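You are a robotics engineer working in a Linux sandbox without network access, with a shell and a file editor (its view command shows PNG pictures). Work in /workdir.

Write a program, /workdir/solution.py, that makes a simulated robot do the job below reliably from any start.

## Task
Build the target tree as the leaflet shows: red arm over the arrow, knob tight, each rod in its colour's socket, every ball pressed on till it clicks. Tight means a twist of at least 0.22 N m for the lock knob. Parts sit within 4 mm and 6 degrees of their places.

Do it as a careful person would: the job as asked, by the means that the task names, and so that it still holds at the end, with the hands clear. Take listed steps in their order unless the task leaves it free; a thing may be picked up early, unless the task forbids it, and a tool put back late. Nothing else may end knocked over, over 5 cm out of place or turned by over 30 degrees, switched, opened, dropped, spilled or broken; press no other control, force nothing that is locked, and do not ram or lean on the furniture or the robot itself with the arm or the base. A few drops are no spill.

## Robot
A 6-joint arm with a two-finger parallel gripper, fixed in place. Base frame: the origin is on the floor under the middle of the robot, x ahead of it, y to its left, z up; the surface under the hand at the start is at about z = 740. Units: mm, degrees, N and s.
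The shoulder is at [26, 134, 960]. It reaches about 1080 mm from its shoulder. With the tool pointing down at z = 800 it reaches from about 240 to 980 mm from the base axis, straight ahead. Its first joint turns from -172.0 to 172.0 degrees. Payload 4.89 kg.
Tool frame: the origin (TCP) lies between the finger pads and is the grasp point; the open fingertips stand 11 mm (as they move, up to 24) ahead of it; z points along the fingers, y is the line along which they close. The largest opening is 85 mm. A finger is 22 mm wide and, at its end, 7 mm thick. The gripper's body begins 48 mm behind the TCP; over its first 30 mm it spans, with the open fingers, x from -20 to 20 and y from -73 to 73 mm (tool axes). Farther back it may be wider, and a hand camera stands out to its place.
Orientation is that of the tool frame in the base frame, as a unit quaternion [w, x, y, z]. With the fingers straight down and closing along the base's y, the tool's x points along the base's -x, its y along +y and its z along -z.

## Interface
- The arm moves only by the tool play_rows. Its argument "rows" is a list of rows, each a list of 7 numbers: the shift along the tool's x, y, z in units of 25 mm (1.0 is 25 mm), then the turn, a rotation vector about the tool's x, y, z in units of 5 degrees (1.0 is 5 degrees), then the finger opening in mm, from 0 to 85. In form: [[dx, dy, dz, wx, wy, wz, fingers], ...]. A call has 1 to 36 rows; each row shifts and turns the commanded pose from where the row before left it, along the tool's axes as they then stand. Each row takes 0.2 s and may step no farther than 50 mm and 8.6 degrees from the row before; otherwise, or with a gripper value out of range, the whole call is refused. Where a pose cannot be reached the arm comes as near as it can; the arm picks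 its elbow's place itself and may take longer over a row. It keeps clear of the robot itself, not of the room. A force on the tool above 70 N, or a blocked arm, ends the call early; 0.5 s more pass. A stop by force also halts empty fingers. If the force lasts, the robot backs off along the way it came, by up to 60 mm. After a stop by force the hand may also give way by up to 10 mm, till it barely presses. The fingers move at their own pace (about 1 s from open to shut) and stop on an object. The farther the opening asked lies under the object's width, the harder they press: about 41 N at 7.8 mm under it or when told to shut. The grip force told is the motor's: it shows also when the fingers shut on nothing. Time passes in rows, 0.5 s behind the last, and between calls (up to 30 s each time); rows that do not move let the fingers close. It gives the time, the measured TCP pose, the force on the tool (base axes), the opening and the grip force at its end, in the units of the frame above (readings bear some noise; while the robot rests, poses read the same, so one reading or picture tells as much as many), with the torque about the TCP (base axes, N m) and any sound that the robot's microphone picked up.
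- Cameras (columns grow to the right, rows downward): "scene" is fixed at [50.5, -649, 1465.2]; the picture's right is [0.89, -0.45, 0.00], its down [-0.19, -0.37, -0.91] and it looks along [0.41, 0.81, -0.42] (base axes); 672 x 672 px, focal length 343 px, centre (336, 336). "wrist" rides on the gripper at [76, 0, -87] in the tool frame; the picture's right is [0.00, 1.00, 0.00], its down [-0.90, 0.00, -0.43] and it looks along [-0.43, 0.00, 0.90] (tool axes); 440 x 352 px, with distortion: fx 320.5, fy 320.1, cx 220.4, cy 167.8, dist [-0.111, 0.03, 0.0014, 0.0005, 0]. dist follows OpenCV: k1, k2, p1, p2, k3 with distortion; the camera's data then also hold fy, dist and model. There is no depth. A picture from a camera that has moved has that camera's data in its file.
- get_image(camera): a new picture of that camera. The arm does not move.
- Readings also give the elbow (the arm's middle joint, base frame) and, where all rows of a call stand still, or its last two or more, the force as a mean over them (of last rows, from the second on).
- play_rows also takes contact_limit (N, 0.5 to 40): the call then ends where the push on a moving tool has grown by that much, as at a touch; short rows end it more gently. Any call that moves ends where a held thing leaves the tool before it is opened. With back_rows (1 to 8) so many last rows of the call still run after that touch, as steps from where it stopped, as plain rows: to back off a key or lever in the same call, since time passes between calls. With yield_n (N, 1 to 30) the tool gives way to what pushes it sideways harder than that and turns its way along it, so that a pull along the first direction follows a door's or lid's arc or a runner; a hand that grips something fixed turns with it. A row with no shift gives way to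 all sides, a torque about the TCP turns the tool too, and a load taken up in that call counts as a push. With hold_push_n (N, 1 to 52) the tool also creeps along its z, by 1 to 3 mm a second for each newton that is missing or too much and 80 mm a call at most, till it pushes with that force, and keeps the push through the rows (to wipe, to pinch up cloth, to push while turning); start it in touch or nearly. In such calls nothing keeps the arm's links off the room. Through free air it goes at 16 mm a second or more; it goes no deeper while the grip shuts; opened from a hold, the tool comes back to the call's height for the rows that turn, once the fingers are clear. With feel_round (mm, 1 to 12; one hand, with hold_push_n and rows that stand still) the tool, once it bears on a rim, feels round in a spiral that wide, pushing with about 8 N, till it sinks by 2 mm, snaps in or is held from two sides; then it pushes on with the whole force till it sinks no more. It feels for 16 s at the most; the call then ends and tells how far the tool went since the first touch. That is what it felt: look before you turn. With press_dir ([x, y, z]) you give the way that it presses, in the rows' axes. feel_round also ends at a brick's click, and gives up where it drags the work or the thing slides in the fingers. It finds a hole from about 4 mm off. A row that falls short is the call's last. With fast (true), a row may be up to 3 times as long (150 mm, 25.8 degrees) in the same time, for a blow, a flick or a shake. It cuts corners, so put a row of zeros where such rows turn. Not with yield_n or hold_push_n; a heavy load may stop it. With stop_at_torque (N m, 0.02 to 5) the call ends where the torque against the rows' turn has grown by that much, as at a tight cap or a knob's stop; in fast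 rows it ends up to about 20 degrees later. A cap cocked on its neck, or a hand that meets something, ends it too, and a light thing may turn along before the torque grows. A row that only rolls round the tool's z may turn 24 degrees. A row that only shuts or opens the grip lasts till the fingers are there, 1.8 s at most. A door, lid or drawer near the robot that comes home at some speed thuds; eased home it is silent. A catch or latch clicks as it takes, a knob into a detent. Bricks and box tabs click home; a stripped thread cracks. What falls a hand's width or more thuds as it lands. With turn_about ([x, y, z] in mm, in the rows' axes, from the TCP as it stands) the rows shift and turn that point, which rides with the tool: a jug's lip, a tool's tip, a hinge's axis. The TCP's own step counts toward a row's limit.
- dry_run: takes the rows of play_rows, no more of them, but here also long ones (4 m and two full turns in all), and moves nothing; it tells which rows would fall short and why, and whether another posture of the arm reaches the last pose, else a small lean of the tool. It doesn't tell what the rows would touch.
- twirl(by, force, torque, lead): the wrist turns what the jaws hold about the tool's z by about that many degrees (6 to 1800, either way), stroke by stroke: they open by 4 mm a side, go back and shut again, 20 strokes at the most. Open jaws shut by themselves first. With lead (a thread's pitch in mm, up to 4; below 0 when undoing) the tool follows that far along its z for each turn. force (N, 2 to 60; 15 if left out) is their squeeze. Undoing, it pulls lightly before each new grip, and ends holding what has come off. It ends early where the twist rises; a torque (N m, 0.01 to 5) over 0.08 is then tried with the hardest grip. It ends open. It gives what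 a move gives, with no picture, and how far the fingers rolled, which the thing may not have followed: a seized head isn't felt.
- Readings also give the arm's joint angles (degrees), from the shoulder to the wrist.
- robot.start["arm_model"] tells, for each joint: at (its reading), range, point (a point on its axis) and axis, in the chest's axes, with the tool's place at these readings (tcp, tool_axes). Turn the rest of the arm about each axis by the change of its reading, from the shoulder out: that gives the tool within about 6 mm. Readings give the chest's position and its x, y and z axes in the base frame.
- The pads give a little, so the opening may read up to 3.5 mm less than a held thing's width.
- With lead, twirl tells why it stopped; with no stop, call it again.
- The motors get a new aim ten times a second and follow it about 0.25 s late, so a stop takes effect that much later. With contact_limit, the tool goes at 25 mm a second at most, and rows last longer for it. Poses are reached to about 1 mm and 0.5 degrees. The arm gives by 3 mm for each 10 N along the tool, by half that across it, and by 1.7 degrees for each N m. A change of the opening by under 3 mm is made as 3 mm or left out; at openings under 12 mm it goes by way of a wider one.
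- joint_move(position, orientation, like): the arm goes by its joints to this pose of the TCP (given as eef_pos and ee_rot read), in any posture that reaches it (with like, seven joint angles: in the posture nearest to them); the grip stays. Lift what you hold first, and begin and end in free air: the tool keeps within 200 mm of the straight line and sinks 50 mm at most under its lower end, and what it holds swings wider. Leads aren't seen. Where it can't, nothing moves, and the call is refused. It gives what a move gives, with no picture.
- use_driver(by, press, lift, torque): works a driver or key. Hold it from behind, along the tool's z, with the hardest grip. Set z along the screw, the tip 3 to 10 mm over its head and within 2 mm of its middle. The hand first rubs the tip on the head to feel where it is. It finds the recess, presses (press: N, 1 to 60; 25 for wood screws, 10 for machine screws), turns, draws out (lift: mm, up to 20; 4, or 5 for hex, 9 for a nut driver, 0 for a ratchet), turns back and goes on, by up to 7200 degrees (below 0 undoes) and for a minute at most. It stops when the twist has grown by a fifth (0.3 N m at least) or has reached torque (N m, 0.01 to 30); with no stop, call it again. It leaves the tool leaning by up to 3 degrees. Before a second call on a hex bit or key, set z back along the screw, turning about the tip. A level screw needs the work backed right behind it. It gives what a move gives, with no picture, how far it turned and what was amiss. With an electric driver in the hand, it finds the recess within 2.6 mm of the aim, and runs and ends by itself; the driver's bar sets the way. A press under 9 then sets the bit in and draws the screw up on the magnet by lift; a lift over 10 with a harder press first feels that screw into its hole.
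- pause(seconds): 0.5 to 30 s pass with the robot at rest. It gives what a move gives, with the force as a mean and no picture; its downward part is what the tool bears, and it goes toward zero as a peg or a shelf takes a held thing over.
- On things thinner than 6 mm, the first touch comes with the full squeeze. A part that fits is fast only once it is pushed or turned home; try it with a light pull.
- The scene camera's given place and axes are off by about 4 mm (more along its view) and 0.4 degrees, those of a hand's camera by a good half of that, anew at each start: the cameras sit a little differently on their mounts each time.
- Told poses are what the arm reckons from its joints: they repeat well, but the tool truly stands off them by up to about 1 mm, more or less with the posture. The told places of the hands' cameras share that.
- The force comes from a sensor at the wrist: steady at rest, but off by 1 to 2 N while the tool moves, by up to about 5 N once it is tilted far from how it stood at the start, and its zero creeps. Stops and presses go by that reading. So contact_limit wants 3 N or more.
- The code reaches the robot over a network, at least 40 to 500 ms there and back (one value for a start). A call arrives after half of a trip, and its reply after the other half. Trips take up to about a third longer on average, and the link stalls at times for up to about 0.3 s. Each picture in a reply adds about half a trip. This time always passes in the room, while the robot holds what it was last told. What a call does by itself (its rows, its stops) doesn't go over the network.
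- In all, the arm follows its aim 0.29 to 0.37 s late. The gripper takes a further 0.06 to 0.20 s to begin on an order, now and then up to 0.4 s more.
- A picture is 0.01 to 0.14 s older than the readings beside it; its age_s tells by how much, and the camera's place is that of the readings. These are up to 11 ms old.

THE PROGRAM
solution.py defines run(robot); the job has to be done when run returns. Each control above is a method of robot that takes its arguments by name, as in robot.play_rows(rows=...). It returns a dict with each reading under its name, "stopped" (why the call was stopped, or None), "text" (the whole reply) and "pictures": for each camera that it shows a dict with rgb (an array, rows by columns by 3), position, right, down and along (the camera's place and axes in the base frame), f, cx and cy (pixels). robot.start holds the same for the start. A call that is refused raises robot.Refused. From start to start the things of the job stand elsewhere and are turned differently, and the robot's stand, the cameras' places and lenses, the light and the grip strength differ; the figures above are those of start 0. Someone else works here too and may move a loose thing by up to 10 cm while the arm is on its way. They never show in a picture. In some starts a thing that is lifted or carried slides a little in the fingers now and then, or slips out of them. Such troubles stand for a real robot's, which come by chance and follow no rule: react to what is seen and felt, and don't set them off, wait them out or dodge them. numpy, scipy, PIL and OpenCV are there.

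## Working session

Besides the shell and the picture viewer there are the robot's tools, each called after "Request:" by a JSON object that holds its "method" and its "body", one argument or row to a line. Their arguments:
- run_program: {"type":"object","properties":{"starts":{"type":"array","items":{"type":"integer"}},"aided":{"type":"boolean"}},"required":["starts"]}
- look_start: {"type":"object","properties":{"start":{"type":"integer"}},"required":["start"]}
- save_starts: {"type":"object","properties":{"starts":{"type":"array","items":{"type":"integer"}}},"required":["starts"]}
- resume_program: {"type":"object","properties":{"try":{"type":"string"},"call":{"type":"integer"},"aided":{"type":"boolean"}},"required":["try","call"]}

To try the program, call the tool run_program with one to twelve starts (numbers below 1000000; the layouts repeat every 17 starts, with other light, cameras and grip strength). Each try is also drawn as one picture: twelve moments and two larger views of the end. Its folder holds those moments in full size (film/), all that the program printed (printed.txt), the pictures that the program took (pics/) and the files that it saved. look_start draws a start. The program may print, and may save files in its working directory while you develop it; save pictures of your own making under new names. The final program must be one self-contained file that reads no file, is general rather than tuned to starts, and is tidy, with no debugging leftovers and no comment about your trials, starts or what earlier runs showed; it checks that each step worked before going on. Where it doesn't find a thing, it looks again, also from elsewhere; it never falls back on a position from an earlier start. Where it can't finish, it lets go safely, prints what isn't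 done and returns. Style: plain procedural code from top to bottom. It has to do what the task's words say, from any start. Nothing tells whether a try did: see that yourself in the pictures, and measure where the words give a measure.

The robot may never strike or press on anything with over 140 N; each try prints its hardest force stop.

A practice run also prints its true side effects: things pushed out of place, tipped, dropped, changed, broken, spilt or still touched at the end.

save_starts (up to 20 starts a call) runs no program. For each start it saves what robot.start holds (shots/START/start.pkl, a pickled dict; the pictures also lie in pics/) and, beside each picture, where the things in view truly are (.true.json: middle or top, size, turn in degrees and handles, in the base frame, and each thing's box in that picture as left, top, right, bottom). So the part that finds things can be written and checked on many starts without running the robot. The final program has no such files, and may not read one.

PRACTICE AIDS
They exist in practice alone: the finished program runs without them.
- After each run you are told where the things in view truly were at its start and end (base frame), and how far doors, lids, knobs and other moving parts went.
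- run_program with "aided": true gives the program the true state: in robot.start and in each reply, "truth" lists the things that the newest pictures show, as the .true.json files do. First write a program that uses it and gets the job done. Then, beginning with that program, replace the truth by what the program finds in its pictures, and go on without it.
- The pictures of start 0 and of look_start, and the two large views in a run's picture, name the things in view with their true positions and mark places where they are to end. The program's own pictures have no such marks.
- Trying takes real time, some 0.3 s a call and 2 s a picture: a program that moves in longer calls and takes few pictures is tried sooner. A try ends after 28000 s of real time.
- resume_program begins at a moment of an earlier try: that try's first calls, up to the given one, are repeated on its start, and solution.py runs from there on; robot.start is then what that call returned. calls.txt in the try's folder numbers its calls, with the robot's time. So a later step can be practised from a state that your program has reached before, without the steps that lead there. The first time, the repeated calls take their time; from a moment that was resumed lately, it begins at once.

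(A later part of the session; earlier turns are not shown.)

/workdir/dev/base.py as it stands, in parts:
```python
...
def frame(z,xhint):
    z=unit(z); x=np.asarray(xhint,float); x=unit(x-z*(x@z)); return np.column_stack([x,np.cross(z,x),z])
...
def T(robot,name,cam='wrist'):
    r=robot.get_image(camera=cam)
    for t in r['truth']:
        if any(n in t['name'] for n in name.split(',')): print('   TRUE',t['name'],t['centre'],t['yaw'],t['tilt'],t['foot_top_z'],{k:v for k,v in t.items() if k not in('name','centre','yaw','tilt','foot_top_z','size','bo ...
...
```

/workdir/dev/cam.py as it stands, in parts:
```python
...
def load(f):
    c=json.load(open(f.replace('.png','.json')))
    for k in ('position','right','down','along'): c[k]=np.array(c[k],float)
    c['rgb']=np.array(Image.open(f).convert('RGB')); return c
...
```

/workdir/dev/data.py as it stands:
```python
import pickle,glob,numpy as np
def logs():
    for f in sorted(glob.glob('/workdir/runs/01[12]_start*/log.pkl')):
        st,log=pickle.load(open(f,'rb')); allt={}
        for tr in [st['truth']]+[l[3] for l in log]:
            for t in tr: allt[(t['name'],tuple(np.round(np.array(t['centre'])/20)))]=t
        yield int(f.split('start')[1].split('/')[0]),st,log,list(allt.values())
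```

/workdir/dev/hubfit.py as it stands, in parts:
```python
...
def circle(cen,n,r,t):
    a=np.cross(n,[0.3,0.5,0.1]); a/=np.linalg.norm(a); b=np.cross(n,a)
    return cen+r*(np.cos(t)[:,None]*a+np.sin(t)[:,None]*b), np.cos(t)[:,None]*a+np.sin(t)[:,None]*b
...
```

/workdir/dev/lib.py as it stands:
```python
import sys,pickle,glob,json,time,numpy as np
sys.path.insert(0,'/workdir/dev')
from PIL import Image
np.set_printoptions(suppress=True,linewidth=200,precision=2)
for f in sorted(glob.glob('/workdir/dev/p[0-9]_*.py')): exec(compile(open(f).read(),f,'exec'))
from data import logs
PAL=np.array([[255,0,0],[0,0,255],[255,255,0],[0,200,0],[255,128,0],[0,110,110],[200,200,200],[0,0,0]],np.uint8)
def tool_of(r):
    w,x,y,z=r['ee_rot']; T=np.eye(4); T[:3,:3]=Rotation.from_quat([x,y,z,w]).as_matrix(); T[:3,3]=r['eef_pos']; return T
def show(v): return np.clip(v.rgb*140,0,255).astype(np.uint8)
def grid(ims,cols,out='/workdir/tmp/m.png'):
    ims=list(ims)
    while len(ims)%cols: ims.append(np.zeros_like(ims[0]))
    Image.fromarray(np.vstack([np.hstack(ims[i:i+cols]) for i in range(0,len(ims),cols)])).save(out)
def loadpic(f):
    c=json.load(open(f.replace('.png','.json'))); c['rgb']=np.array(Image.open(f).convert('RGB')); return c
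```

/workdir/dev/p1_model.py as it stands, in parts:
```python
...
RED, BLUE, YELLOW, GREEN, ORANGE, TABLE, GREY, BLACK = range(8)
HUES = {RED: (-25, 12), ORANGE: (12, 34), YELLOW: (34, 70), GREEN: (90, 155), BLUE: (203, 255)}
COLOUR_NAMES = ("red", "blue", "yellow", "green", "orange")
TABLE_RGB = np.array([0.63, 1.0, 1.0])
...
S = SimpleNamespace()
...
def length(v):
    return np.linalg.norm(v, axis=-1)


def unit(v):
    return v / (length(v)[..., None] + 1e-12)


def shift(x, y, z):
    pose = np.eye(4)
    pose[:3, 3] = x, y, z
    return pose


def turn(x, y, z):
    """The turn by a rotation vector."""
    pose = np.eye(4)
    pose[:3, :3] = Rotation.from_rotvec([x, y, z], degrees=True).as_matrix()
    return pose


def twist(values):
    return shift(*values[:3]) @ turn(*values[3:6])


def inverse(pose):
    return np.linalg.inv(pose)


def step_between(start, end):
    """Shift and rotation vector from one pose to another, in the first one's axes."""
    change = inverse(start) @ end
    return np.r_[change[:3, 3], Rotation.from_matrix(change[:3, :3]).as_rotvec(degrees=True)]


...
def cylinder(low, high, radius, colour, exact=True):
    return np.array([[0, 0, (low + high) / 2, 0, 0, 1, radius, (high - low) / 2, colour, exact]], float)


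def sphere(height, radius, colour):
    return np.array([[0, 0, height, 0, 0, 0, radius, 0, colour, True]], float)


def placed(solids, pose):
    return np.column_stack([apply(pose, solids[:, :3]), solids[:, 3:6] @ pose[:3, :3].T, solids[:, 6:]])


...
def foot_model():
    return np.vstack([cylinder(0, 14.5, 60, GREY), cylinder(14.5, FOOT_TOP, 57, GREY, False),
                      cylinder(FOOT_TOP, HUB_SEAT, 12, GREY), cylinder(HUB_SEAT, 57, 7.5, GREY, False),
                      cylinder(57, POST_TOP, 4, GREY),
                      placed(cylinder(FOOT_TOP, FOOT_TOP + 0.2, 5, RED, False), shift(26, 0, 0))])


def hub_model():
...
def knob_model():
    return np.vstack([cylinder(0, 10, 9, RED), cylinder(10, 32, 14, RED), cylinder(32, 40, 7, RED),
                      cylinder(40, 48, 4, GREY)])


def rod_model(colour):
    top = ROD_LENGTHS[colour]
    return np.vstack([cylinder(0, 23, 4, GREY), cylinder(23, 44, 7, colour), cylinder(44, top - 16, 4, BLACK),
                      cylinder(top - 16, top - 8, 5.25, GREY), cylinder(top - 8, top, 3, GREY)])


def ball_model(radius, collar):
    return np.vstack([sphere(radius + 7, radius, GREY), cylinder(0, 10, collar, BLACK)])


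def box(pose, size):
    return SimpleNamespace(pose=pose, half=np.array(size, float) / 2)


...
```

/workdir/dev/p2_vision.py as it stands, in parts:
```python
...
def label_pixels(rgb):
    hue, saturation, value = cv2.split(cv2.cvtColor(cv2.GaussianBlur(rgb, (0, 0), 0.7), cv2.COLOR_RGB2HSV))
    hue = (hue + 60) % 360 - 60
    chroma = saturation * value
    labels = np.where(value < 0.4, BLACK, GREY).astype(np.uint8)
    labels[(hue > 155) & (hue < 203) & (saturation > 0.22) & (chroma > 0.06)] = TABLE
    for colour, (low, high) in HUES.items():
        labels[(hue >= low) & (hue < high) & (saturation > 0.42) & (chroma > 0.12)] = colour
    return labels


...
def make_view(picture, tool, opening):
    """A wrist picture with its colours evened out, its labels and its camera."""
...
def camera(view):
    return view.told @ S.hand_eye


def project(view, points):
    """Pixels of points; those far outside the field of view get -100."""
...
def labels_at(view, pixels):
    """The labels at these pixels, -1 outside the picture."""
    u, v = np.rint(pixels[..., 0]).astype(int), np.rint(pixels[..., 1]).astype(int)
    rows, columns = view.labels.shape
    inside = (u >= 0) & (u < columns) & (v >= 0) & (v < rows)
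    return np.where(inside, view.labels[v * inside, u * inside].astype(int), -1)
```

View /workdir/tmp/m.png

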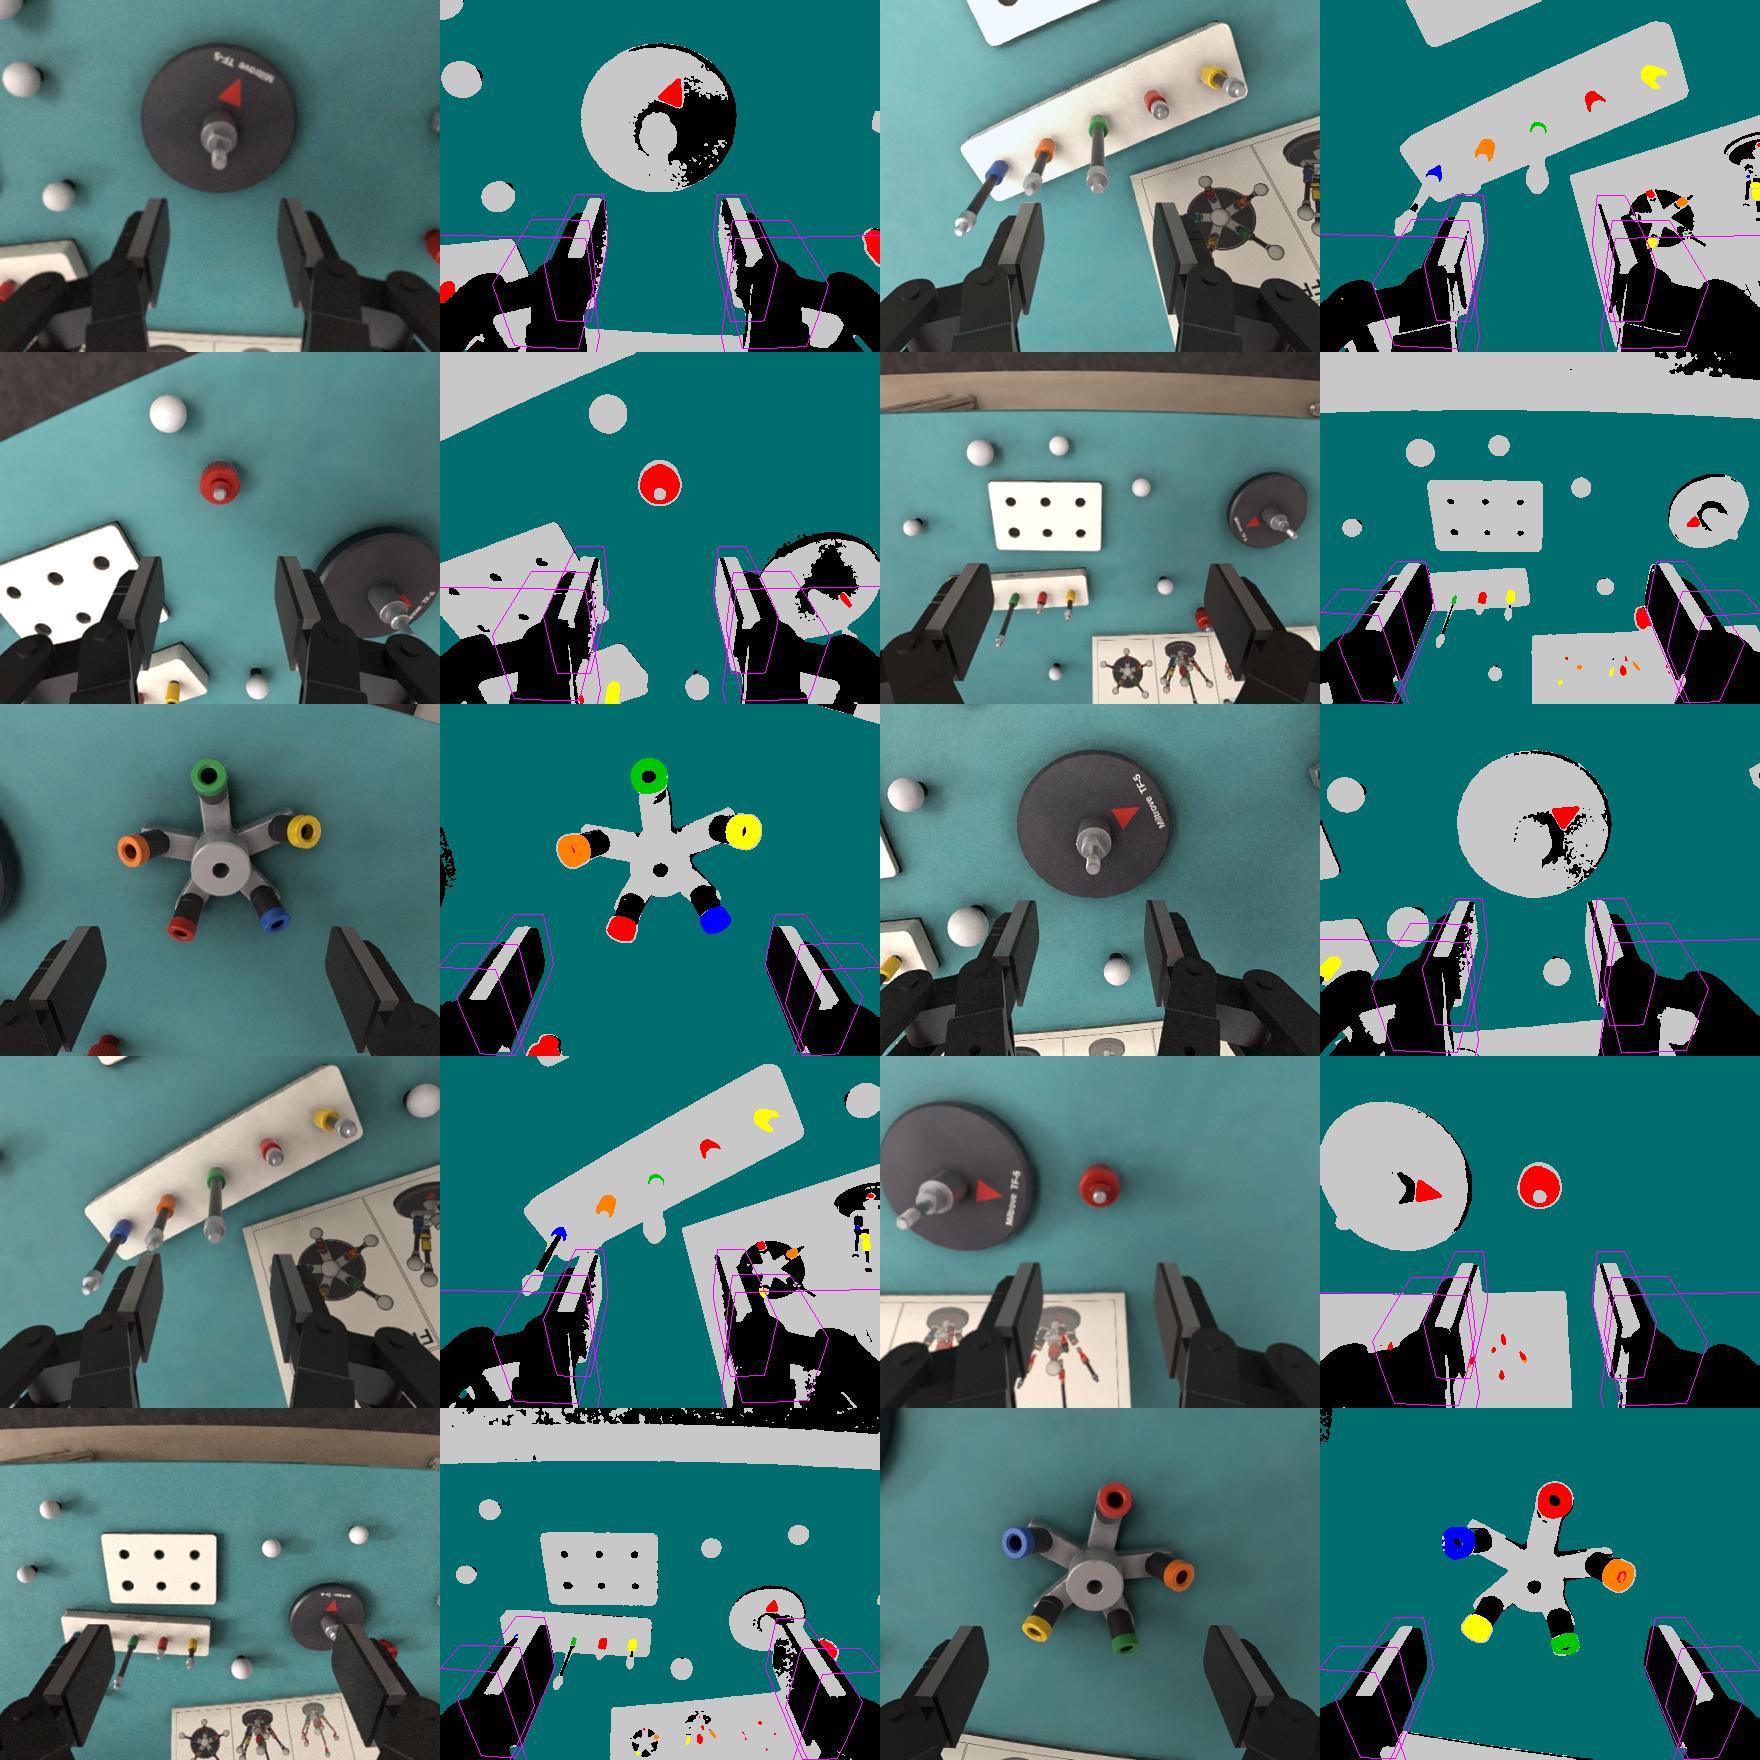

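```bash
cd /workdir && python3 - <<'E'
s=open('dev/p1_model.py').read()
s=s.replace('''HUES = {RED: (-25, 12), ORANGE: (12, 34), YELLOW: (34, 70), GREEN: (90, 155), BLUE: (203, 255)}
''','''HUES = {RED: (-25, 12, 0.42), BLUE: (203, 255, 0.35), YELLOW: (34, 70, 0.42),      # from, to, least saturation
        GREEN: (90, 155, 0.26), ORANGE: (12, 34, 0.45)}
LIKENESS = np.array([[1, -0.5, -0.5], [0, -1, 1], [0.5, 0.5, -1], [0, 1, -1], [1, 0, -1],  # RGB sums that are high
                     [-1, 0.5, 0.5], [1.2, -0.38, -0.38], [-0.2, -0.2, -0.2]])             # on each label
''')
open('dev/p1_model.py','w').write(s)
s=open('dev/p2_vision.py').read()
s=s.replace('''    for colour, (low, high) in HUES.items():
        labels[(hue >= low) & (hue < high) & (saturation > 0.42) & (chroma > 0.12)] = colour''','''    for colour, (low, high, least) in HUES.items():
        labels[(hue >= low) & (hue < high) & (saturation > least) & (chroma > 0.12)] = colour''')
s=s.replace("value < 0.4,","value < 0.5,")
s+='''

# ---------------------------------------------------------------- outlines

def solids_of(parts):
    return np.vstack([np.zeros((0, 10))] + [placed(part.model, part.pose) for part in parts])


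def cast(solids, boxes, eye, rays):
    """For each ray, the index of the first solid or box that it meets (-1 for none) and how far off."""
    centre, axis, radius, half = solids[:, :3] - eye, solids[:, 3:6], solids[:, 6], solids[:, 7]
    along, offset = rays @ axis.T + 1e-9, (centre * axis).sum(1)
    a, b = 1 - along ** 2 + 1e-8, rays @ centre.T - along * offset
    square = b * b - a * ((centre ** 2).sum(1) - offset ** 2 - radius ** 2)
    root, half = np.sqrt(np.maximum(square, 0)), np.where(half > 0, half, 1.0) / abs(along)
    near = np.maximum((b - root) / a, offset / along - half)
    far = np.minimum((b + root) / a, offset / along + half)
    hits = [np.full((len(rays), 1), 1e6), np.where((square > 0) & (near < far) & (near > 0), near, np.inf)]
    for block in boxes:
        local = rays @ block.pose[:3, :3] + 1e-9
        middle = (block.pose[:3, 3] - eye) @ block.pose[:3, :3] / local
        near, far = (middle - block.half / abs(local)).max(1), (middle + block.half / abs(local)).min(1)
        hits.append(np.where((near < far) & (near > 0), near, np.inf)[:, None])
    hits = np.hstack(hits)
    return hits.argmin(1) - 1, hits.min(1)


def outline(solids, eye):
    """Points on the solids' rims and silhouettes, the tangents there and whose they are."""
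    points, tangents, owners = [], [], []
    for index in np.flatnonzero(solids[:, 9]):
        centre, axis, radius, half = solids[index, :3], solids[index, 3:6], *solids[index, 6:8]
        sight = centre - eye
        if half == 0:
            axis, share = unit(sight), radius / length(sight)
            centre, radius = centre - axis * radius * share, radius * np.sqrt(max(1 - share ** 2, 0))
        across = unit(np.cross(axis, sight + [0.01, 0.02, 0]))
        beyond = np.cross(across, axis)
        angles = np.linspace(0, 2 * np.pi, int(np.clip(4 * radius, 16, 64)), endpoint=False)[:, None]
        spokes = np.cos(angles) * across + np.sin(angles) * beyond
        for end in (-half, half) if half > 0.5 else (half,):
            points.append(centre + end * axis + radius * spokes)
            tangents.append(np.cross(axis, spokes))
        lean = radius / (sight @ beyond + 1e-9)
        if half > 0.5 and abs(lean) < 1:
            steps = np.linspace(-half, half, int(min(half, 12)) + 3)[1:-1, None]
            for side in (-1, 1):
                points.append(centre + steps * axis + radius * (side * np.sqrt(1 - lean ** 2) * across - lean * beyond))
                tangents.append(np.tile(axis, (len(steps), 1)))
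        owners += [index] * (sum(map(len, points)) - len(owners))
    return np.vstack(points), np.vstack(tangents), np.array(owners)


def match_edges(view, solids, others, reach):
    """The visible outline of the solids, and how many pixels outward of it the picture has an edge."""
    eye = camera(view)[:3, 3]
    points, tangents, owners = outline(solids, eye)
    depth = length(points - eye)
    normals, pixel = unit(np.cross(tangents, points - eye)), depth / view.matrix[0, 0]
    scene, boxes = np.vstack([solids, others]), S.boxes + view.fingers
    colours = np.r_[scene[:, 8], np.full(len(boxes) + 1, -1)]
    (one, one_depth), (two, two_depth) = (cast(scene, boxes, eye, unit(points + side * pixel[:, None] * normals - eye))
                                          for side in (-1.0, 1.0))
    outer, outer_depth = np.where(one == owners, two, one), np.where(one == owners, two_depth, one_depth)
    normals[two == owners] *= -1
    keep = ((one == owners) != (two == owners)) & (outer_depth > depth - 3)
    keep &= (colours[outer] != colours[owners]) | (outer_depth > depth + 12)
    offsets = np.arange(-np.ceil(reach) - 1.5, np.ceil(reach) + 1.6, 0.5)
    pixels = project(view, points[:, None] + offsets[:, None] * (pixel[:, None] * normals)[:, None])
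    keep &= (labels_at(view, pixels[:, [0, -1]]) >= 0).all(1)
    if not keep.any():
        return None
    pixels, colour = pixels[keep].astype(np.float32), solids[owners[keep], 8].astype(int)
    profile = cv2.remap(view.rgb, pixels[..., 0], pixels[..., 1], cv2.INTER_CUBIC)
    slope = length(profile[:, 1:-3] + profile[:, :-4] - profile[:, 3:-1] - profile[:, 4:]) / 3
    step = ((profile[:, :-4] - profile[:, 4:]) * LIKENESS[colour][:, None]).sum(2)[:, 1:-1]
    before, middle, after, offsets = slope[:, :-2], slope[:, 1:-1], slope[:, 2:], offsets[3:-3]
    merit = (middle >= before) & (middle > after) & (middle > 0.05)
    merit = merit * np.minimum(middle / 0.2, 1) * np.clip(0.3 + step / 0.1, 0.1, 1) * np.exp(-(offsets / reach) ** 2)
    best = np.arange(len(merit)), merit.argmax(1)
    found = offsets[best[1]] + 0.25 * (before - after)[best] / np.minimum((before - 2 * middle + after)[best], -1e-6)
    return SimpleNamespace(points=points[keep], normals=normals[keep], pixel=pixel[keep], colour=colour,
                           owner=owners[keep], offset=np.where(merit[best] > 0, found, 0), merit=merit[best])


def motion_rows(edges, frame):
    """How many pixels each edge point goes outward per mm and per degree that a frame moves."""
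    normals, arms = edges.normals @ frame[:3, :3], (edges.points - frame[:3, 3]) @ frame[:3, :3]
    return np.hstack([normals, np.radians(np.cross(arms, normals))]) / edges.pixel[:, None]


def fit(parts, views, frame, spread, reaches=(4, 3, 2, 1.5), calibrate=False):
    """Moves the parts as one until their outlines lie on the pictures' edges.

    spread tells how far they may be off, in the axes of frame (3 shifts, 3 turns). With calibrate,
    the wrist camera's place on the hand is fitted too. Returns the share of the outline that
    found an edge, and the number of outline points in view.
    """
    others = solids_of([part for part in S.parts if part.pose is not None and all(part is not p for p in parts)])
    starts, hand_eye = [part.pose for part in parts], S.hand_eye
    spreads = np.r_[spread, calibrate * np.array([3, 3, 3, 0.3, 0.3, 0.3]), np.full(8, 0.3)] + 1e-6
    total = np.zeros(len(spreads))      # the parts' motion, the camera's, and each colour's blur outward
    for reach in reaches:
        rows, offsets, merits = [], [], []
        for view in views:
            edges = match_edges(view, solids_of(parts), others, reach)
            if edges:
                rows.append(np.hstack([motion_rows(edges, frame @ twist(total)), -motion_rows(edges, camera(view)),
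                                       np.eye(8)[edges.colour]]))
                offsets.append(edges.offset - total[12:][edges.colour])
                merits.append(edges.merit)
        if not rows:
            return 0.0, 0
        rows, offsets, merits = np.vstack(rows), np.concatenate(offsets), np.concatenate(merits)
        change = np.zeros(len(total))
        for scale in (reach, reach / 2, reach / 3, reach / 3):
            weights = np.sqrt(merits) / (1 + ((offsets - rows @ change) / scale) ** 2)
            change = np.linalg.solve(rows.T @ (rows * weights[:, None]) + np.diag(spreads ** -2),
                                     rows.T @ (weights * offsets) - total / spreads ** 2)
        total += change
        S.hand_eye = hand_eye @ twist(total[6:12])
        for part, start in zip(parts, starts):
            part.pose = frame @ twist(total) @ inverse(frame) @ start
    return np.mean((merits > 0.1) & (abs(offsets - rows @ change) < 0.8)), len(offsets)
'''
open('dev/p2_vision.py','w').write(s)
E
cat >> dev/lib.py <<'E'
def mk(name,model,pose): return SimpleNamespace(name=name,model=model,pose=pose)
def truth_parts(tr):
    P=[];B=[box(shift(500,300,720),(4000,4000,40))]
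    for t in tr:
        n=t['name']; x,y,z=t['centre']; z0=t['foot_top_z'][0]; a=t['yaw']-90
        if 'foot' in n: P.append(mk('foot',foot_model(),shift(x,y,z0)@turn(0,0,a)))
        elif 'hub' in n: P.append(mk('hub',hub_model(),shift(x,y,z0)@turn(0,0,a)@shift(-4.6,0,0)))
        elif 'knob' in n: P.append(mk('knob',knob_model(),shift(x,y,z0)))
        elif 'target rod' in n: P.append(mk(n.split()[0]+' rod',rod_model(COLOUR_NAMES.index(n.split()[0])),shift(x,y,z0)))
        elif 'large' in n: P.append(mk('large ball',ball_model(17,7.5),shift(x,y,z0)))
        elif 'target ball' in n: P.append(mk('ball',ball_model(12.5,6.5),shift(x,y,z0)))
        elif 'holder' in n: B.append(box(shift(x,y,z)@turn(0,0,t['yaw']),t['size']))
    return P,B
def overlay(v,parts,sc=3,size=None,reach=2):
    others=solids_of([p for p in S.parts if p.pose is not None and all(p is not q for q in parts)])
    e=match_edges(v,solids_of(parts),others,reach)
    im=cv2.resize(show(v),None,fx=sc,fy=sc,interpolation=cv2.INTER_CUBIC)
    c=np.array([220,176.])
    if e:
        uv=project(v,e.points); c=(uv.min(0)+uv.max(0))/2
        for (u,w),o,m in zip((uv+0.5)*sc-0.5,e.offset,e.merit):
            cv2.circle(im,(int(round(u)),int(round(w))),1,(255,255,255) if m>0.1 and abs(o)<0.8 else (255,0,255),-1)
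    if size: im=cv2.getRectSubPix(im,(size,size),tuple(map(float,c*sc)))
    return im
E
cat > dev/t_fit.py <<'E'
exec(open('/workdir/dev/lib.py').read())
ims=[]; HE={}
for s,st,log,tr in logs():
    S.gain=None; S.hand_eye=np.eye(4)
    vs=[(l[0],make_view(l[1],tool_of(l[2]),l[2]['opening'])) for l in log]
    S.parts,S.boxes=truth_parts(tr); g=lambda n:[p for p in S.parts if p.name==n][0]
    hub=g('hub'); p0=hub.pose; t=time.time()
    V=[v for t_,v in vs if t_=='hub']
    q=fit([hub],V,hub.pose,[5,5,0,0,0,5],(10,8,6,4,3,2,1.5,1.5),True)
    HE[s]=S.hand_eye
    print(s,'HE',step_between(np.eye(4),S.hand_eye),np.round(q,2),step_between(p0,hub.pose)[[0,1,5]],round(time.time()-t,2),end=' | ')
    for n,tag in (('foot','target tree foot'),('knob','lock knob'),('green rod','green target rod'),('large ball','large target ball')):
        p=g(n); p0=p.pose; v=[v for t_,v in vs if t_==tag]
        if not v: continue
        q=fit([p],v,p.pose,[5,5,0,0,0,0]); print(n[:5],np.round(q[0],2),q[1],(p.pose-p0)[:2,3].round(1),end=' ')
        if s in (17,20,22): ims.append(overlay(v[0],[p],sc=2.3 if n=='foot' else 4,size=380))
    if s in (17,20,22): ims.append(overlay(V[2],[hub],sc=2,size=380))
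    print()
grid(ims,5); pickle.dump(HE,open('/workdir/tmp/he.pkl','wb'))
E
python3 dev/t_fit.py
```

```text
17 HE [-1.79  0.05 -3.53 -0.49  0.19  0.13] [   0.87 1680.  ] [-1.09 -0.94  0.19] 0.21 | foot 0.86 159 [ 0.8 -0.9] knob 0.57 124 [ 0.9 -0.7] green 0.71 127 [ 0.3 -1.4] large 0.98 64 [ 1.  -1.2] 
18 HE [ 0.73 -1.09 -1.53 -0.38  0.16  0.05] [   0.89 1688.  ] [-0.7   0.64  0.11] 0.21 | foot 0.87 157 [-0.1 -0.1] knob 0.61 124 [ 0.3 -0.8] green 0.8 127 [-0.3 -0.8] large 1.0 64 [ 0.2 -0.4] 
19 HE [ 0.51 -1.02 -0.39 -0.25  0.05  0.04] [   0.89 1690.  ] [ 0.77 -0.11  0.37] 0.21 | foot 0.83 157 [ 0.5 -0.1] knob 0.6 124 [-0.4 -0.2] green 0.76 127 [ 0.2 -0.1] large 1.0 64 [ 0.5 -0. ] 
20 HE [ 0.69  1.34 -7.17 -0.35  0.11 -0.  ] [   0.89 1720.  ] [-0.56 -0.68 -0.24] 0.21 | foot 0.83 157 [0.1 0.3] knob 0.65 124 [-0.2 -0.2] green 0.79 131 [0.4 0.5] large 1.0 64 [0.6 0.8] 
21 HE [ 2.11 -1.18 -0.98  0.01 -0.03 -0.05] [   0.92 1688.  ] [-0.27 -0.28 -0.09] 0.22 | foot 0.84 157 [-0.3  0.1] knob 0.66 124 [-0.3 -0.2] green 0.81 127 [0.5 0.2] large 1.0 64 [0.4 0.6] 
22 HE [ 3.75  2.44 -6.83  0.13  0.1  -0.01] [   0.9 1729. ] [-0.07 -0.33  0.39] 0.22 | foot 0.88 159 [-0.3  0.3] knob 0.69 124 [-0.3 -0.3] green 0.75 127 [-0.6 -0.2] large 1.0 64 [-0.4  0.4] 
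23 HE [ 1.79  1.35 -4.04 -0.17  0.06  0.  ] [   0.87 1710.  ] [-0.76 -0.83 -0.68] 0.22 | foot 0.87 159 [ 0.4 -0.4] knob 0.57 124 [ 0.2 -1.1] green 0.72 127 [ 0.3 -1.1] large 1.0 64 [-0.6 -0.4] 
24 HE [ 1.2  -2.37  1.   -0.46 -0.08 -0.1 ] [   0.86 1712.  ] [ 0.6  -1.18 -0.08] 0.21 | foot 0.83 157 [-0.5 -0.8] knob 0.65 124 [-0.8 -1. ] green 0.71 127 [-0.2 -0.4] large 0.8 64 [-0.7 -1.2] 
25 HE [-0.84  0.17 -2.65 -0.22 -0.05  0.02] [   0.87 1676.  ] [-0.1   0.35 -0.02] 0.21 | foot 0.8 159 [-0.3 -0.3] knob 0.69 124 [-0.5 -0.6] green 0.71 127 [-0.1  0.2] large 0.97 64 [-0.2 -0.4] 
26 HE [ 1.57 -0.56 -4.02 -0.35  0.17  0.04] [   0.9 1696. ] [-0.79 -0.2   0.55] 0.21 | foot 0.78 157 [0.6 0. ] knob 0.59 124 [ 1. -0.] green 0.78 127 [ 0.8 -0.5] large 1.0 64 [ 0.4 -0.4] 
28 HE [ 0.14  1.51  0.38 -0.47  0.13  0.05] [   0.83 1692.  ] [ 0.11  0.12 -0.21] 0.22 | foot 0.75 159 [0.6 0.1] knob 0.69 124 [-0.2  0. ] green 0.8 127 [ 0.  -0.6] large 0.97 64 [ 0.3 -0.2] 
29 HE [ 0.47 -0.69 -0.41 -0.27  0.1   0.05] [   0.87 1724.  ] [-0.34  0.07  0.2 ] 0.22 | foot 0.89 157 [ 0.9 -0.6] knob 0.56 124 [ 0.8 -0.8] green 0.75 127 [ 0.6 -0.1] large 0.94 68 [1.8 0.6] 
31 HE [ 0.57 -2.11 -6.38 -0.38 -0.02  0.03] [   0.88 1714.  ] [-0.79 -1.3   0.21] 0.22 | foot 0.79 155 [-1.4  0.4] knob 0.59 124 [-1.4  0.6] green 0.73 131 [-0.7  1.6] large 0.96 84 [2.  1.3] 
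32 HE [-1.25  0.38 -5.93 -0.18  0.09  0.09] [   0.86 1703.  ] [ 1.12 -0.38 -0.14] 0.22 | foot 0.82 157 [0.  1.2] knob 0.55 124 [-1.2 -0.2] green 0.7 127 [-0.4  1.4] large 1.0 64 [0.4 1.1] 
33 HE [-0.11  0.15 -5.66 -0.03 -0.03  0.01] [   0.89 1731.  ] [0.94 0.16 0.11] 0.21 | foot 0.82 157 [-0.2  0.9] knob 0.69 124 [0.  0.5] green 0.77 127 [-0.3  0.6] large 1.0 64 [-0.7  0.6] 
```

View /workdir/tmp/m.png

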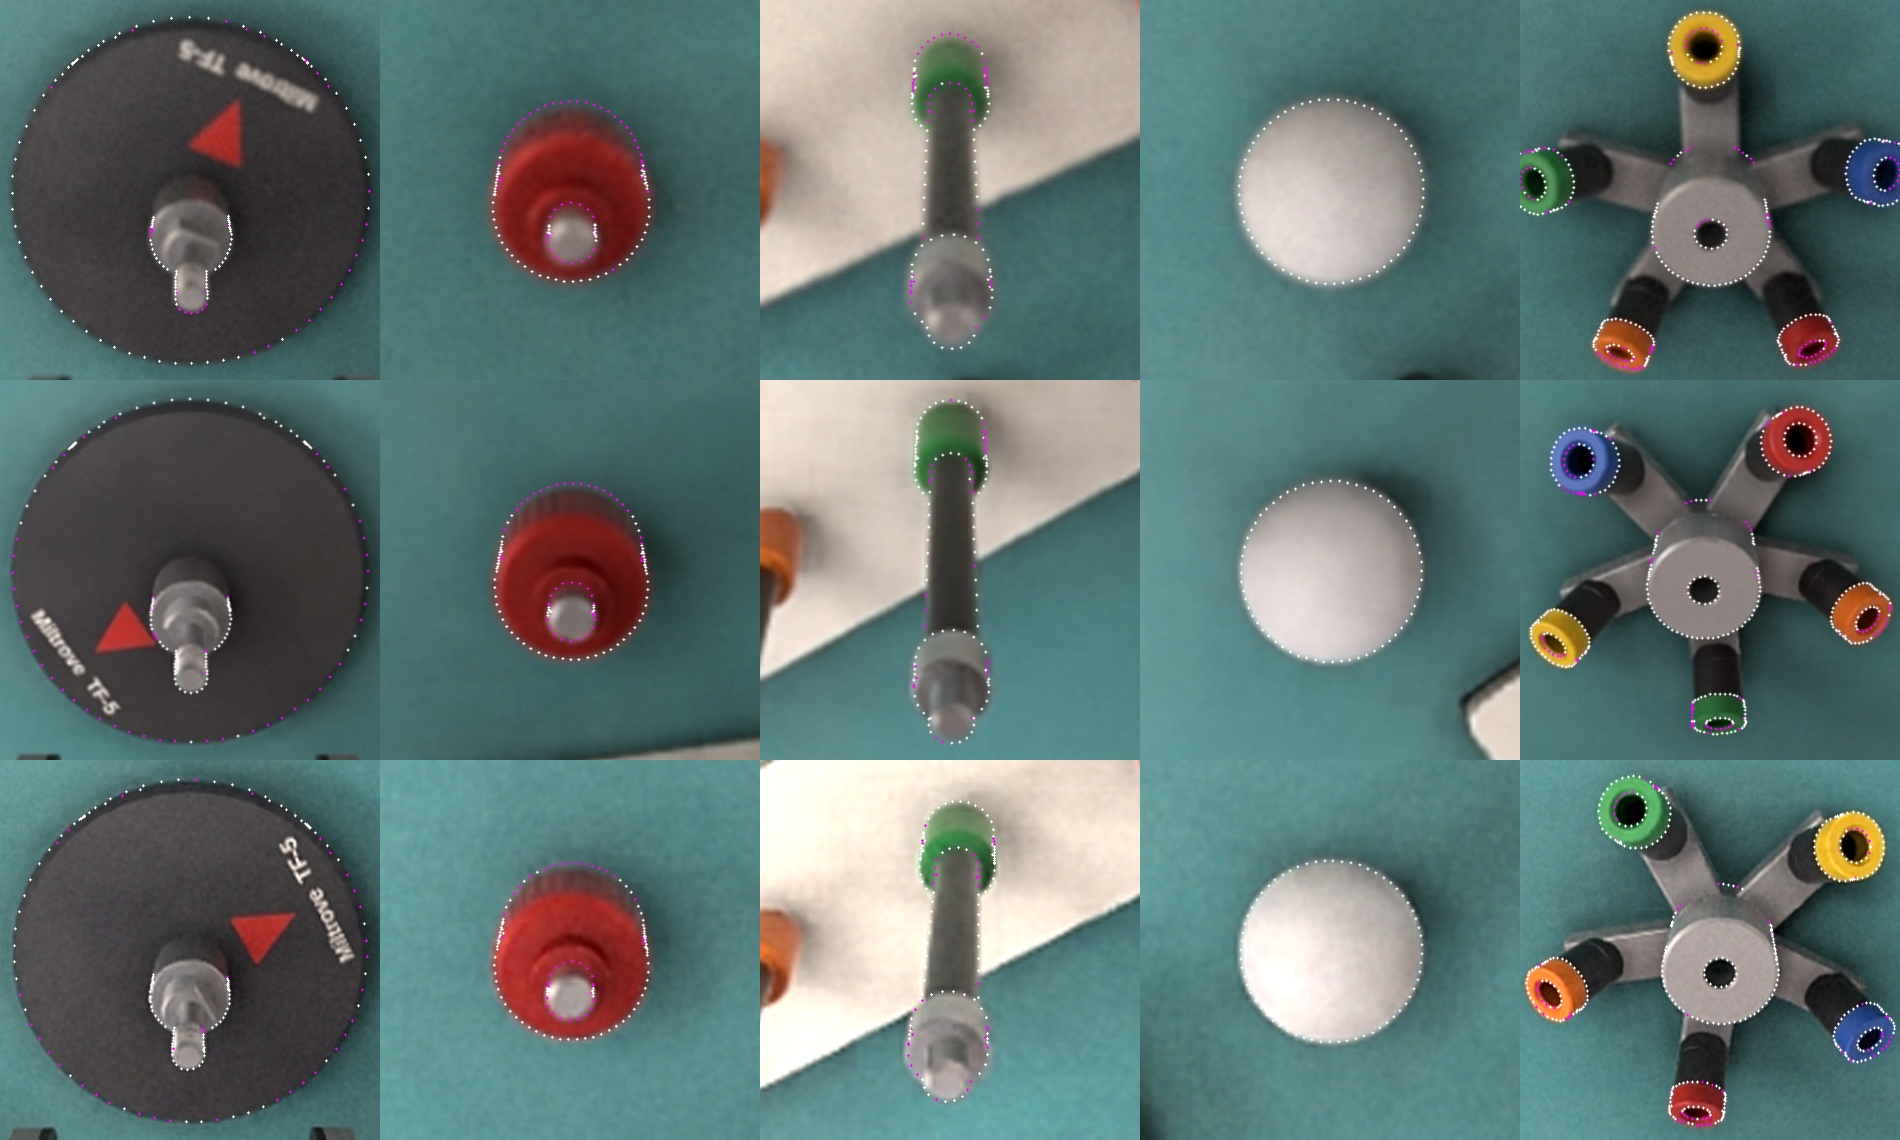

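```bash
cd /workdir && cat > dev/t_bundle.py <<'E'
exec(open('/workdir/dev/lib.py').read())
from scipy.spatial import cKDTree
D=dict(sr=49.6,sz=29.7,st=28,rr=8.6,rh=6.4,br=4.4,dr=16,dz=32,hr=4.4,fr=60,fz=14.5,f0=0,pr=12,pz=45,shr=4,shz=87,kr=14,k0=10,k1=32,ksr=4,ks0=40,ks1=48,slr=7,sl0=23,sl1=44,rsr=4,cr=5.25,c0=16,c1=8,str=3,stz=0,b=12.5,bz=19.5,B=17,Bz=24,bc=6.5,Bc=7.5,foc=0)
names=list(D); D0=dict(D)
def model(n,d):
    d=SimpleNamespace(**d)
    if n=='hub':
        so=[cylinder(0,d.dz,d.dr,GREY),cylinder(d.dz,d.dz+.1,d.hr,BLACK)]
        for c in HUES:
            so+=[placed(np.vstack([cylinder(-d.rh,0,d.rr,c),cylinder(0,0.1,d.br,BLACK),cylinder(-25,-d.rh,7,BLACK,False)]),turn(0,0,72*c)@shift(d.sr,0,d.sz)@turn(0,d.st,0)),placed(cylinder(16,48,6,GREY,False),turn(0,0,72*c)@shift(0,0,4.5)@turn(0,90,0))]
        return np.vstack(so)
    if n=='foot': return np.vstack([cylinder(d.f0,d.fz,d.fr,GREY),cylinder(d.fz,17.5,57,GREY,False),cylinder(17.5,d.pz,d.pr,GREY),cylinder(45,57,7.5,GREY,False),cylinder(57,d.shz,d.shr,GREY)])
    if n=='knob': return np.vstack([cylinder(0,d.k0,9,RED),cylinder(d.k0,d.k1,d.kr,RED),cylinder(d.k1,d.ks0,7,RED),cylinder(d.ks0,d.ks1,d.ksr,GREY)])
    if 'rod' in n:
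        c=COLOUR_NAMES.index(n.split()[0]); t=ROD_LENGTHS[c]
        return np.vstack([cylinder(0,d.sl0,4,GREY),cylinder(d.sl0,d.sl1,d.slr,c),cylinder(d.sl1,t-d.c0,d.rsr,BLACK),cylinder(t-d.c0,t-d.c1,d.cr,GREY),cylinder(t-d.c1,t-d.stz,d.str,GREY)])
    if n=='ball': return np.vstack([sphere(d.bz,d.b,GREY),cylinder(0,10,d.bc,BLACK)])
    return np.vstack([sphere(d.Bz,d.B,GREY),cylinder(0,10,d.Bc,BLACK)])
HE=pickle.load(open('/workdir/tmp/he.pkl','rb')); SS=[]
for s,st,log,tr in logs():
    S.gain=None
    vs=[make_view(l[1],tool_of(l[2]),l[2]['opening']) for l in log]
    for v in vs: v.rgb=v.rgb.astype(np.float16); v.told0=v.told; v.m0=v.matrix
    P,B=truth_parts(tr)
    for p in P: p.p0=p.pose
    x=np.zeros(15+3*len(P)+3*len(vs)); x[:6]=step_between(np.eye(4),HE[s])
    sig=np.r_[2.5,2.5,3.5,.3,.3,.3,0.003,np.full(8,0.2),np.tile([1,1,1],len(P)),np.tile([.3,.3,.2],len(vs))]
    SS.append(SimpleNamespace(s=s,vs=vs,P=P,B=B,x=x,sig=sig))
nd=len(names); sd=np.full(nd,1.0); sd[-1]=0.01
for it in range(4):
    H=np.diag(sd**-2); g=-np.array([D[k]-D0[k] for k in names])/sd**2; back=[]; allr=[]
    for z in SS:
        S.hand_eye=twist(z.x); S.parts=z.P; S.boxes=z.B; n=len(z.x)
        for i,p in enumerate(z.P): p.model=model(p.name,D); a=z.x[15+3*i:18+3*i]; p.pose=p.p0@twist([a[0],a[1],0,0,0,a[2]])
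        A=np.zeros((nd+n,nd+n)); b=np.zeros(nd+n)
        pert={p.name:[(k,m) for k,m in ((k,model(p.name,{**D,nm:D[nm]+1e-3})) for k,nm in enumerate(names)) if abs(m-p.model).max()>0] for p in z.P}
        for j,v in enumerate(z.vs):
            o=15+3*len(z.P)+3*j; v.told=shift(*z.x[o:o+3])@v.told0; v.matrix=v.m0.copy(); v.matrix[[0,1],[0,1]]*=1+z.x[6]+D['foc']; h=v.rgb; v.rgb=h.astype(np.float32); eye=camera(v)[:3,3]
            for i,p in enumerate(z.P):
                if labels_at(v,project(v,p.pose[None,:3,3]))[0]<0: continue
                so=solids_of([p]); e=match_edges(v,so,solids_of([q for q in z.P if q is not p]),2 if it else 3)
                if not e: continue
                P0=outline(so,eye)[0]; idx=cKDTree(P0).query(e.points)[1]; J=np.zeros((len(idx),nd+n))
                for k,m in pert[p.name]:
                    P1=outline(placed(m,p.pose),eye)[0]
                    if len(P1)==len(P0): J[:,k]=((P1-P0)[idx]*e.normals).sum(1)/e.pixel/1e-3
                uv=project(v,e.points); nn=unit(project(v,e.points+0.1*e.normals)-uv); J[:,nd-1]=J[:,nd+6]=((uv-v.matrix[:2,2])*nn).sum(1)
                J[:,nd:nd+6]=-motion_rows(e,camera(v)); J[:,nd+7:nd+15]=np.eye(8)[e.colour]; J[:,nd+15+3*i:nd+18+3*i]=motion_rows(e,p.pose)[:,[0,1,5]]; J[:,nd+o:nd+o+3]=-e.normals/e.pixel[:,None]
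                r=e.offset-z.x[7:15][e.colour]; w=np.sqrt(e.merit)/(1+(r/(0.7 if it>1 else 1.5))**2); A+=J.T@(J*w[:,None]); b+=J.T@(w*r); allr+=list(r[e.merit>0.1])
            v.rgb=h
        A[nd:,nd:]+=np.diag(z.sig**-2); b[nd:]-=z.x/z.sig**2
        Ai=np.linalg.inv(A[nd:,nd:]); H+=A[:nd,:nd]-A[:nd,nd:]@Ai@A[nd:,:nd]; g+=b[:nd]-A[:nd,nd:]@Ai@b[nd:]; back.append((Ai,A[nd:,:nd],b[nd:]))
    dd=np.linalg.solve(H,g)
    for k,nm in enumerate(names): D[nm]+=dd[k]
    for z,(Ai,C,b) in zip(SS,back): z.x=z.x+Ai@(b-C@dd)
    print(it,np.median(np.abs(allr)))
err=np.sqrt(np.diag(np.linalg.inv(H)))
print(' '.join(f'{k}={D[k]:.2f}±{e:.2f}' for k,e in zip(names,err)),D['foc'])
for z in SS: print(z.s,z.x[:6],round(z.x[6]*100,2),z.x[7:15])
print(np.mean([z.x[:15] for z in SS],0))
E
time python3 dev/t_bundle.py
```

```text
0 0.7332989424467087
1 0.2849415467313817
2 0.21221741169801445
3 0.18908402589729217
sr=48.81±0.02 sz=28.74±0.07 st=23.91±0.15 rr=8.56±0.01 rh=5.68±0.03 br=3.98±0.02 dr=15.95±0.02 dz=30.84±0.09 hr=4.35±0.03 fr=59.91±0.04 fz=14.66±0.15 f0=2.01±0.15 pr=12.19±0.03 pz=44.19±0.16 shr=4.16±0.03 shz=84.76±0.16 kr=13.93±0.02 k0=11.10±0.13 k1=29.60±0.11 ksr=4.01±0.04 ks0=38.38±0.21 ks1=46.12±0.15 slr=6.59±0.02 sl0=23.42±0.10 sl1=42.68±0.10 rsr=3.71±0.02 cr=5.58±0.02 c0=16.13±0.09 c1=9.27±0.12 str=2.85±0.04 stz=1.58±0.12 b=12.52±0.02 bz=19.58±0.07 B=17.06±0.02 Bz=23.84±0.11 bc=6.98±0.05 Bc=8.54±0.09 foc=0.00±0.00 0.0004679750565531406
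17 [-1.3   0.85 -0.75 -0.14  0.2  -0.  ] 0.04 [-0.13 -0.09  0.07 -0.11  0.08  0.   -0.06 -0.32]
18 [ 1.3  -0.9   1.36 -0.21  0.09  0.12] -0.09 [ 0.   -0.07  0.07 -0.02  0.09  0.   -0.09 -0.09]
19 [ 0.93 -0.62  2.39 -0.02 -0.03  0.1 ] -0.02 [-0.03 -0.01  0.01 -0.03  0.07  0.   -0.12 -0.13]
20 [ 0.17  1.4  -4.32 -0.14  0.26 -0.1 ] 0.04 [-0.05 -0.11  0.04 -0.05  0.07  0.   -0.13 -0.12]
21 [ 2.44 -1.41  1.78  0.07 -0.14  0.04] 0.02 [-0.06  0.02  0.08 -0.02 -0.    0.   -0.12 -0.09]
22 [ 3.98  2.1  -3.99  0.15  0.01  0.19] 0.06 [ 0.    0.03  0.03 -0.03 -0.01  0.   -0.14 -0.09]
23 [ 1.79  1.29 -1.52 -0.06  0.16 -0.27] 0.11 [-0.03 -0.04  0.03 -0.07  0.02  0.   -0.11 -0.15]
24 [ 1.75 -1.84  3.82 -0.25 -0.2   0.04] 0.04 [-0.1  -0.09  0.06 -0.08  0.01  0.   -0.07 -0.25]
25 [-0.64  0.24 -0.02 -0.1  -0.06  0.03] 0.03 [-0.01  0.01  0.08 -0.12  0.06  0.   -0.07 -0.13]
26 [ 1.92 -0.31 -0.83 -0.13  0.1   0.23] -0.17 [ 0.01 -0.1   0.04 -0.06  0.05  0.   -0.1  -0.09]
28 [ 0.42  2.18  3.02 -0.17  0.09  0.11] -0.03 [-0.04 -0.13  0.11 -0.05  0.09  0.   -0.04 -0.26]
29 [ 0.96 -0.37  2.4  -0.03 -0.    0.27] 0.01 [ 0.04 -0.02  0.   -0.05  0.03  0.   -0.08 -0.16]
31 [ 0.49 -1.51 -3.6  -0.14 -0.06 -0.06] 0.0 [-0.06  0.01  0.05 -0.03  0.04  0.   -0.05 -0.11]
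32 [-1.06  0.49 -2.98 -0.02 -0.    0.05] -0.03 [-0.05 -0.1   0.01 -0.09  0.05  0.   -0.09 -0.26]
33 [-0.01  0.01 -2.92  0.09 -0.1   0.2 ] -0.0 [ 0.02  0.    0.01 -0.    0.04  0.   -0.11 -0.08]
[ 0.88  0.11 -0.41 -0.07  0.02  0.06  0.   -0.03 -0.05  0.05 -0.05  0.05  0.   -0.09 -0.16]
real	0m44.204s
user	1m25.943s
sys	0m0.444s
```

```bash
cd /workdir && sed -i "s/sd\[-1\]=0.01/sd[-1]=1e-6; sd[2]=1e-4/; s/^for z in SS: print(z.s.*/pickle.dump({z.s:twist(z.x) for z in SS},open('\/workdir\/tmp\/he2.pkl','wb'))/; s/range(4)/range(5)/" dev/t_bundle.py && python3 dev/t_bundle.py; grep -h "TRUE.*rod" runs/009_start4/printed.txt runs/010_start4/printed.txt | head; grep -h "TRUE.*\(hub\|foot\)" runs/009_start4/printed.txt | head -4
```

```text
0 0.7332989424467087
1 0.2916817548106695
2 0.2191927598384471
3 0.19753016465988765
4 0.19221330263744474
sr=48.93±0.02 sz=28.62±0.07 st=28.00±0.00 rr=8.53±0.01 rh=5.90±0.03 br=4.03±0.02 dr=15.95±0.02 dz=30.78±0.08 hr=4.33±0.03 fr=59.92±0.04 fz=14.53±0.15 f0=2.00±0.15 pr=12.20±0.03 pz=44.10±0.16 shr=4.16±0.03 shz=84.67±0.16 kr=13.96±0.02 k0=12.04±0.13 k1=29.35±0.11 ksr=4.00±0.04 ks0=38.70±0.20 ks1=46.09±0.15 slr=6.54±0.02 sl0=23.42±0.10 sl1=42.63±0.09 rsr=3.66±0.02 cr=5.60±0.02 c0=16.15±0.09 c1=9.36±0.12 str=2.91±0.04 stz=1.77±0.12 b=12.52±0.02 bz=19.49±0.07 B=17.06±0.02 Bz=23.74±0.11 bc=6.98±0.05 Bc=8.55±0.09 foc=0.00±0.00 6.064574501576591e-10
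[ 0.87  0.08 -0.27 -0.07  0.02  0.06  0.    0.   -0.    0.09 -0.01  0.08  0.   -0.09 -0.12]
   TRUE red target rod [767.0, 249.0, 778.0] -41.0 0 [744.0, 812.0] {}
   TRUE red target rod [766.0, 248.0, 778.0] -41.0 1 [744.0, 812.0] {}
   TRUE red target rod [766.0, 248.0, 951.0] -41.0 0 [917.0, 985.0] {}
   TRUE red target rod [564.0, 274.0, 850.0] -39.0 28 [817.0, 883.0] {}
   TRUE red target rod [561.0, 276.0, 842.0] -39.0 28 [809.0, 876.0] {}
   TRUE red target rod [551.0, 285.0, 827.0] -39.0 29 [794.0, 860.0] {}
   TRUE red target rod [551.0, 286.0, 827.0] -39.0 29 [793.0, 860.0] {}
   TRUE red target rod [554.0, 283.0, 835.0] -39.0 29 [802.0, 869.0] {}
   TRUE red target rod [551.0, 285.0, 827.0] -39.0 29 [794.0, 860.0] {}
   TRUE red target rod [551.0, 285.0, 827.0] -39.0 29 [794.0, 860.0] {}
   TRUE target tree foot [507.0, 320.0, 784.0] 52.0 0 [740.0, 827.0] {}
```

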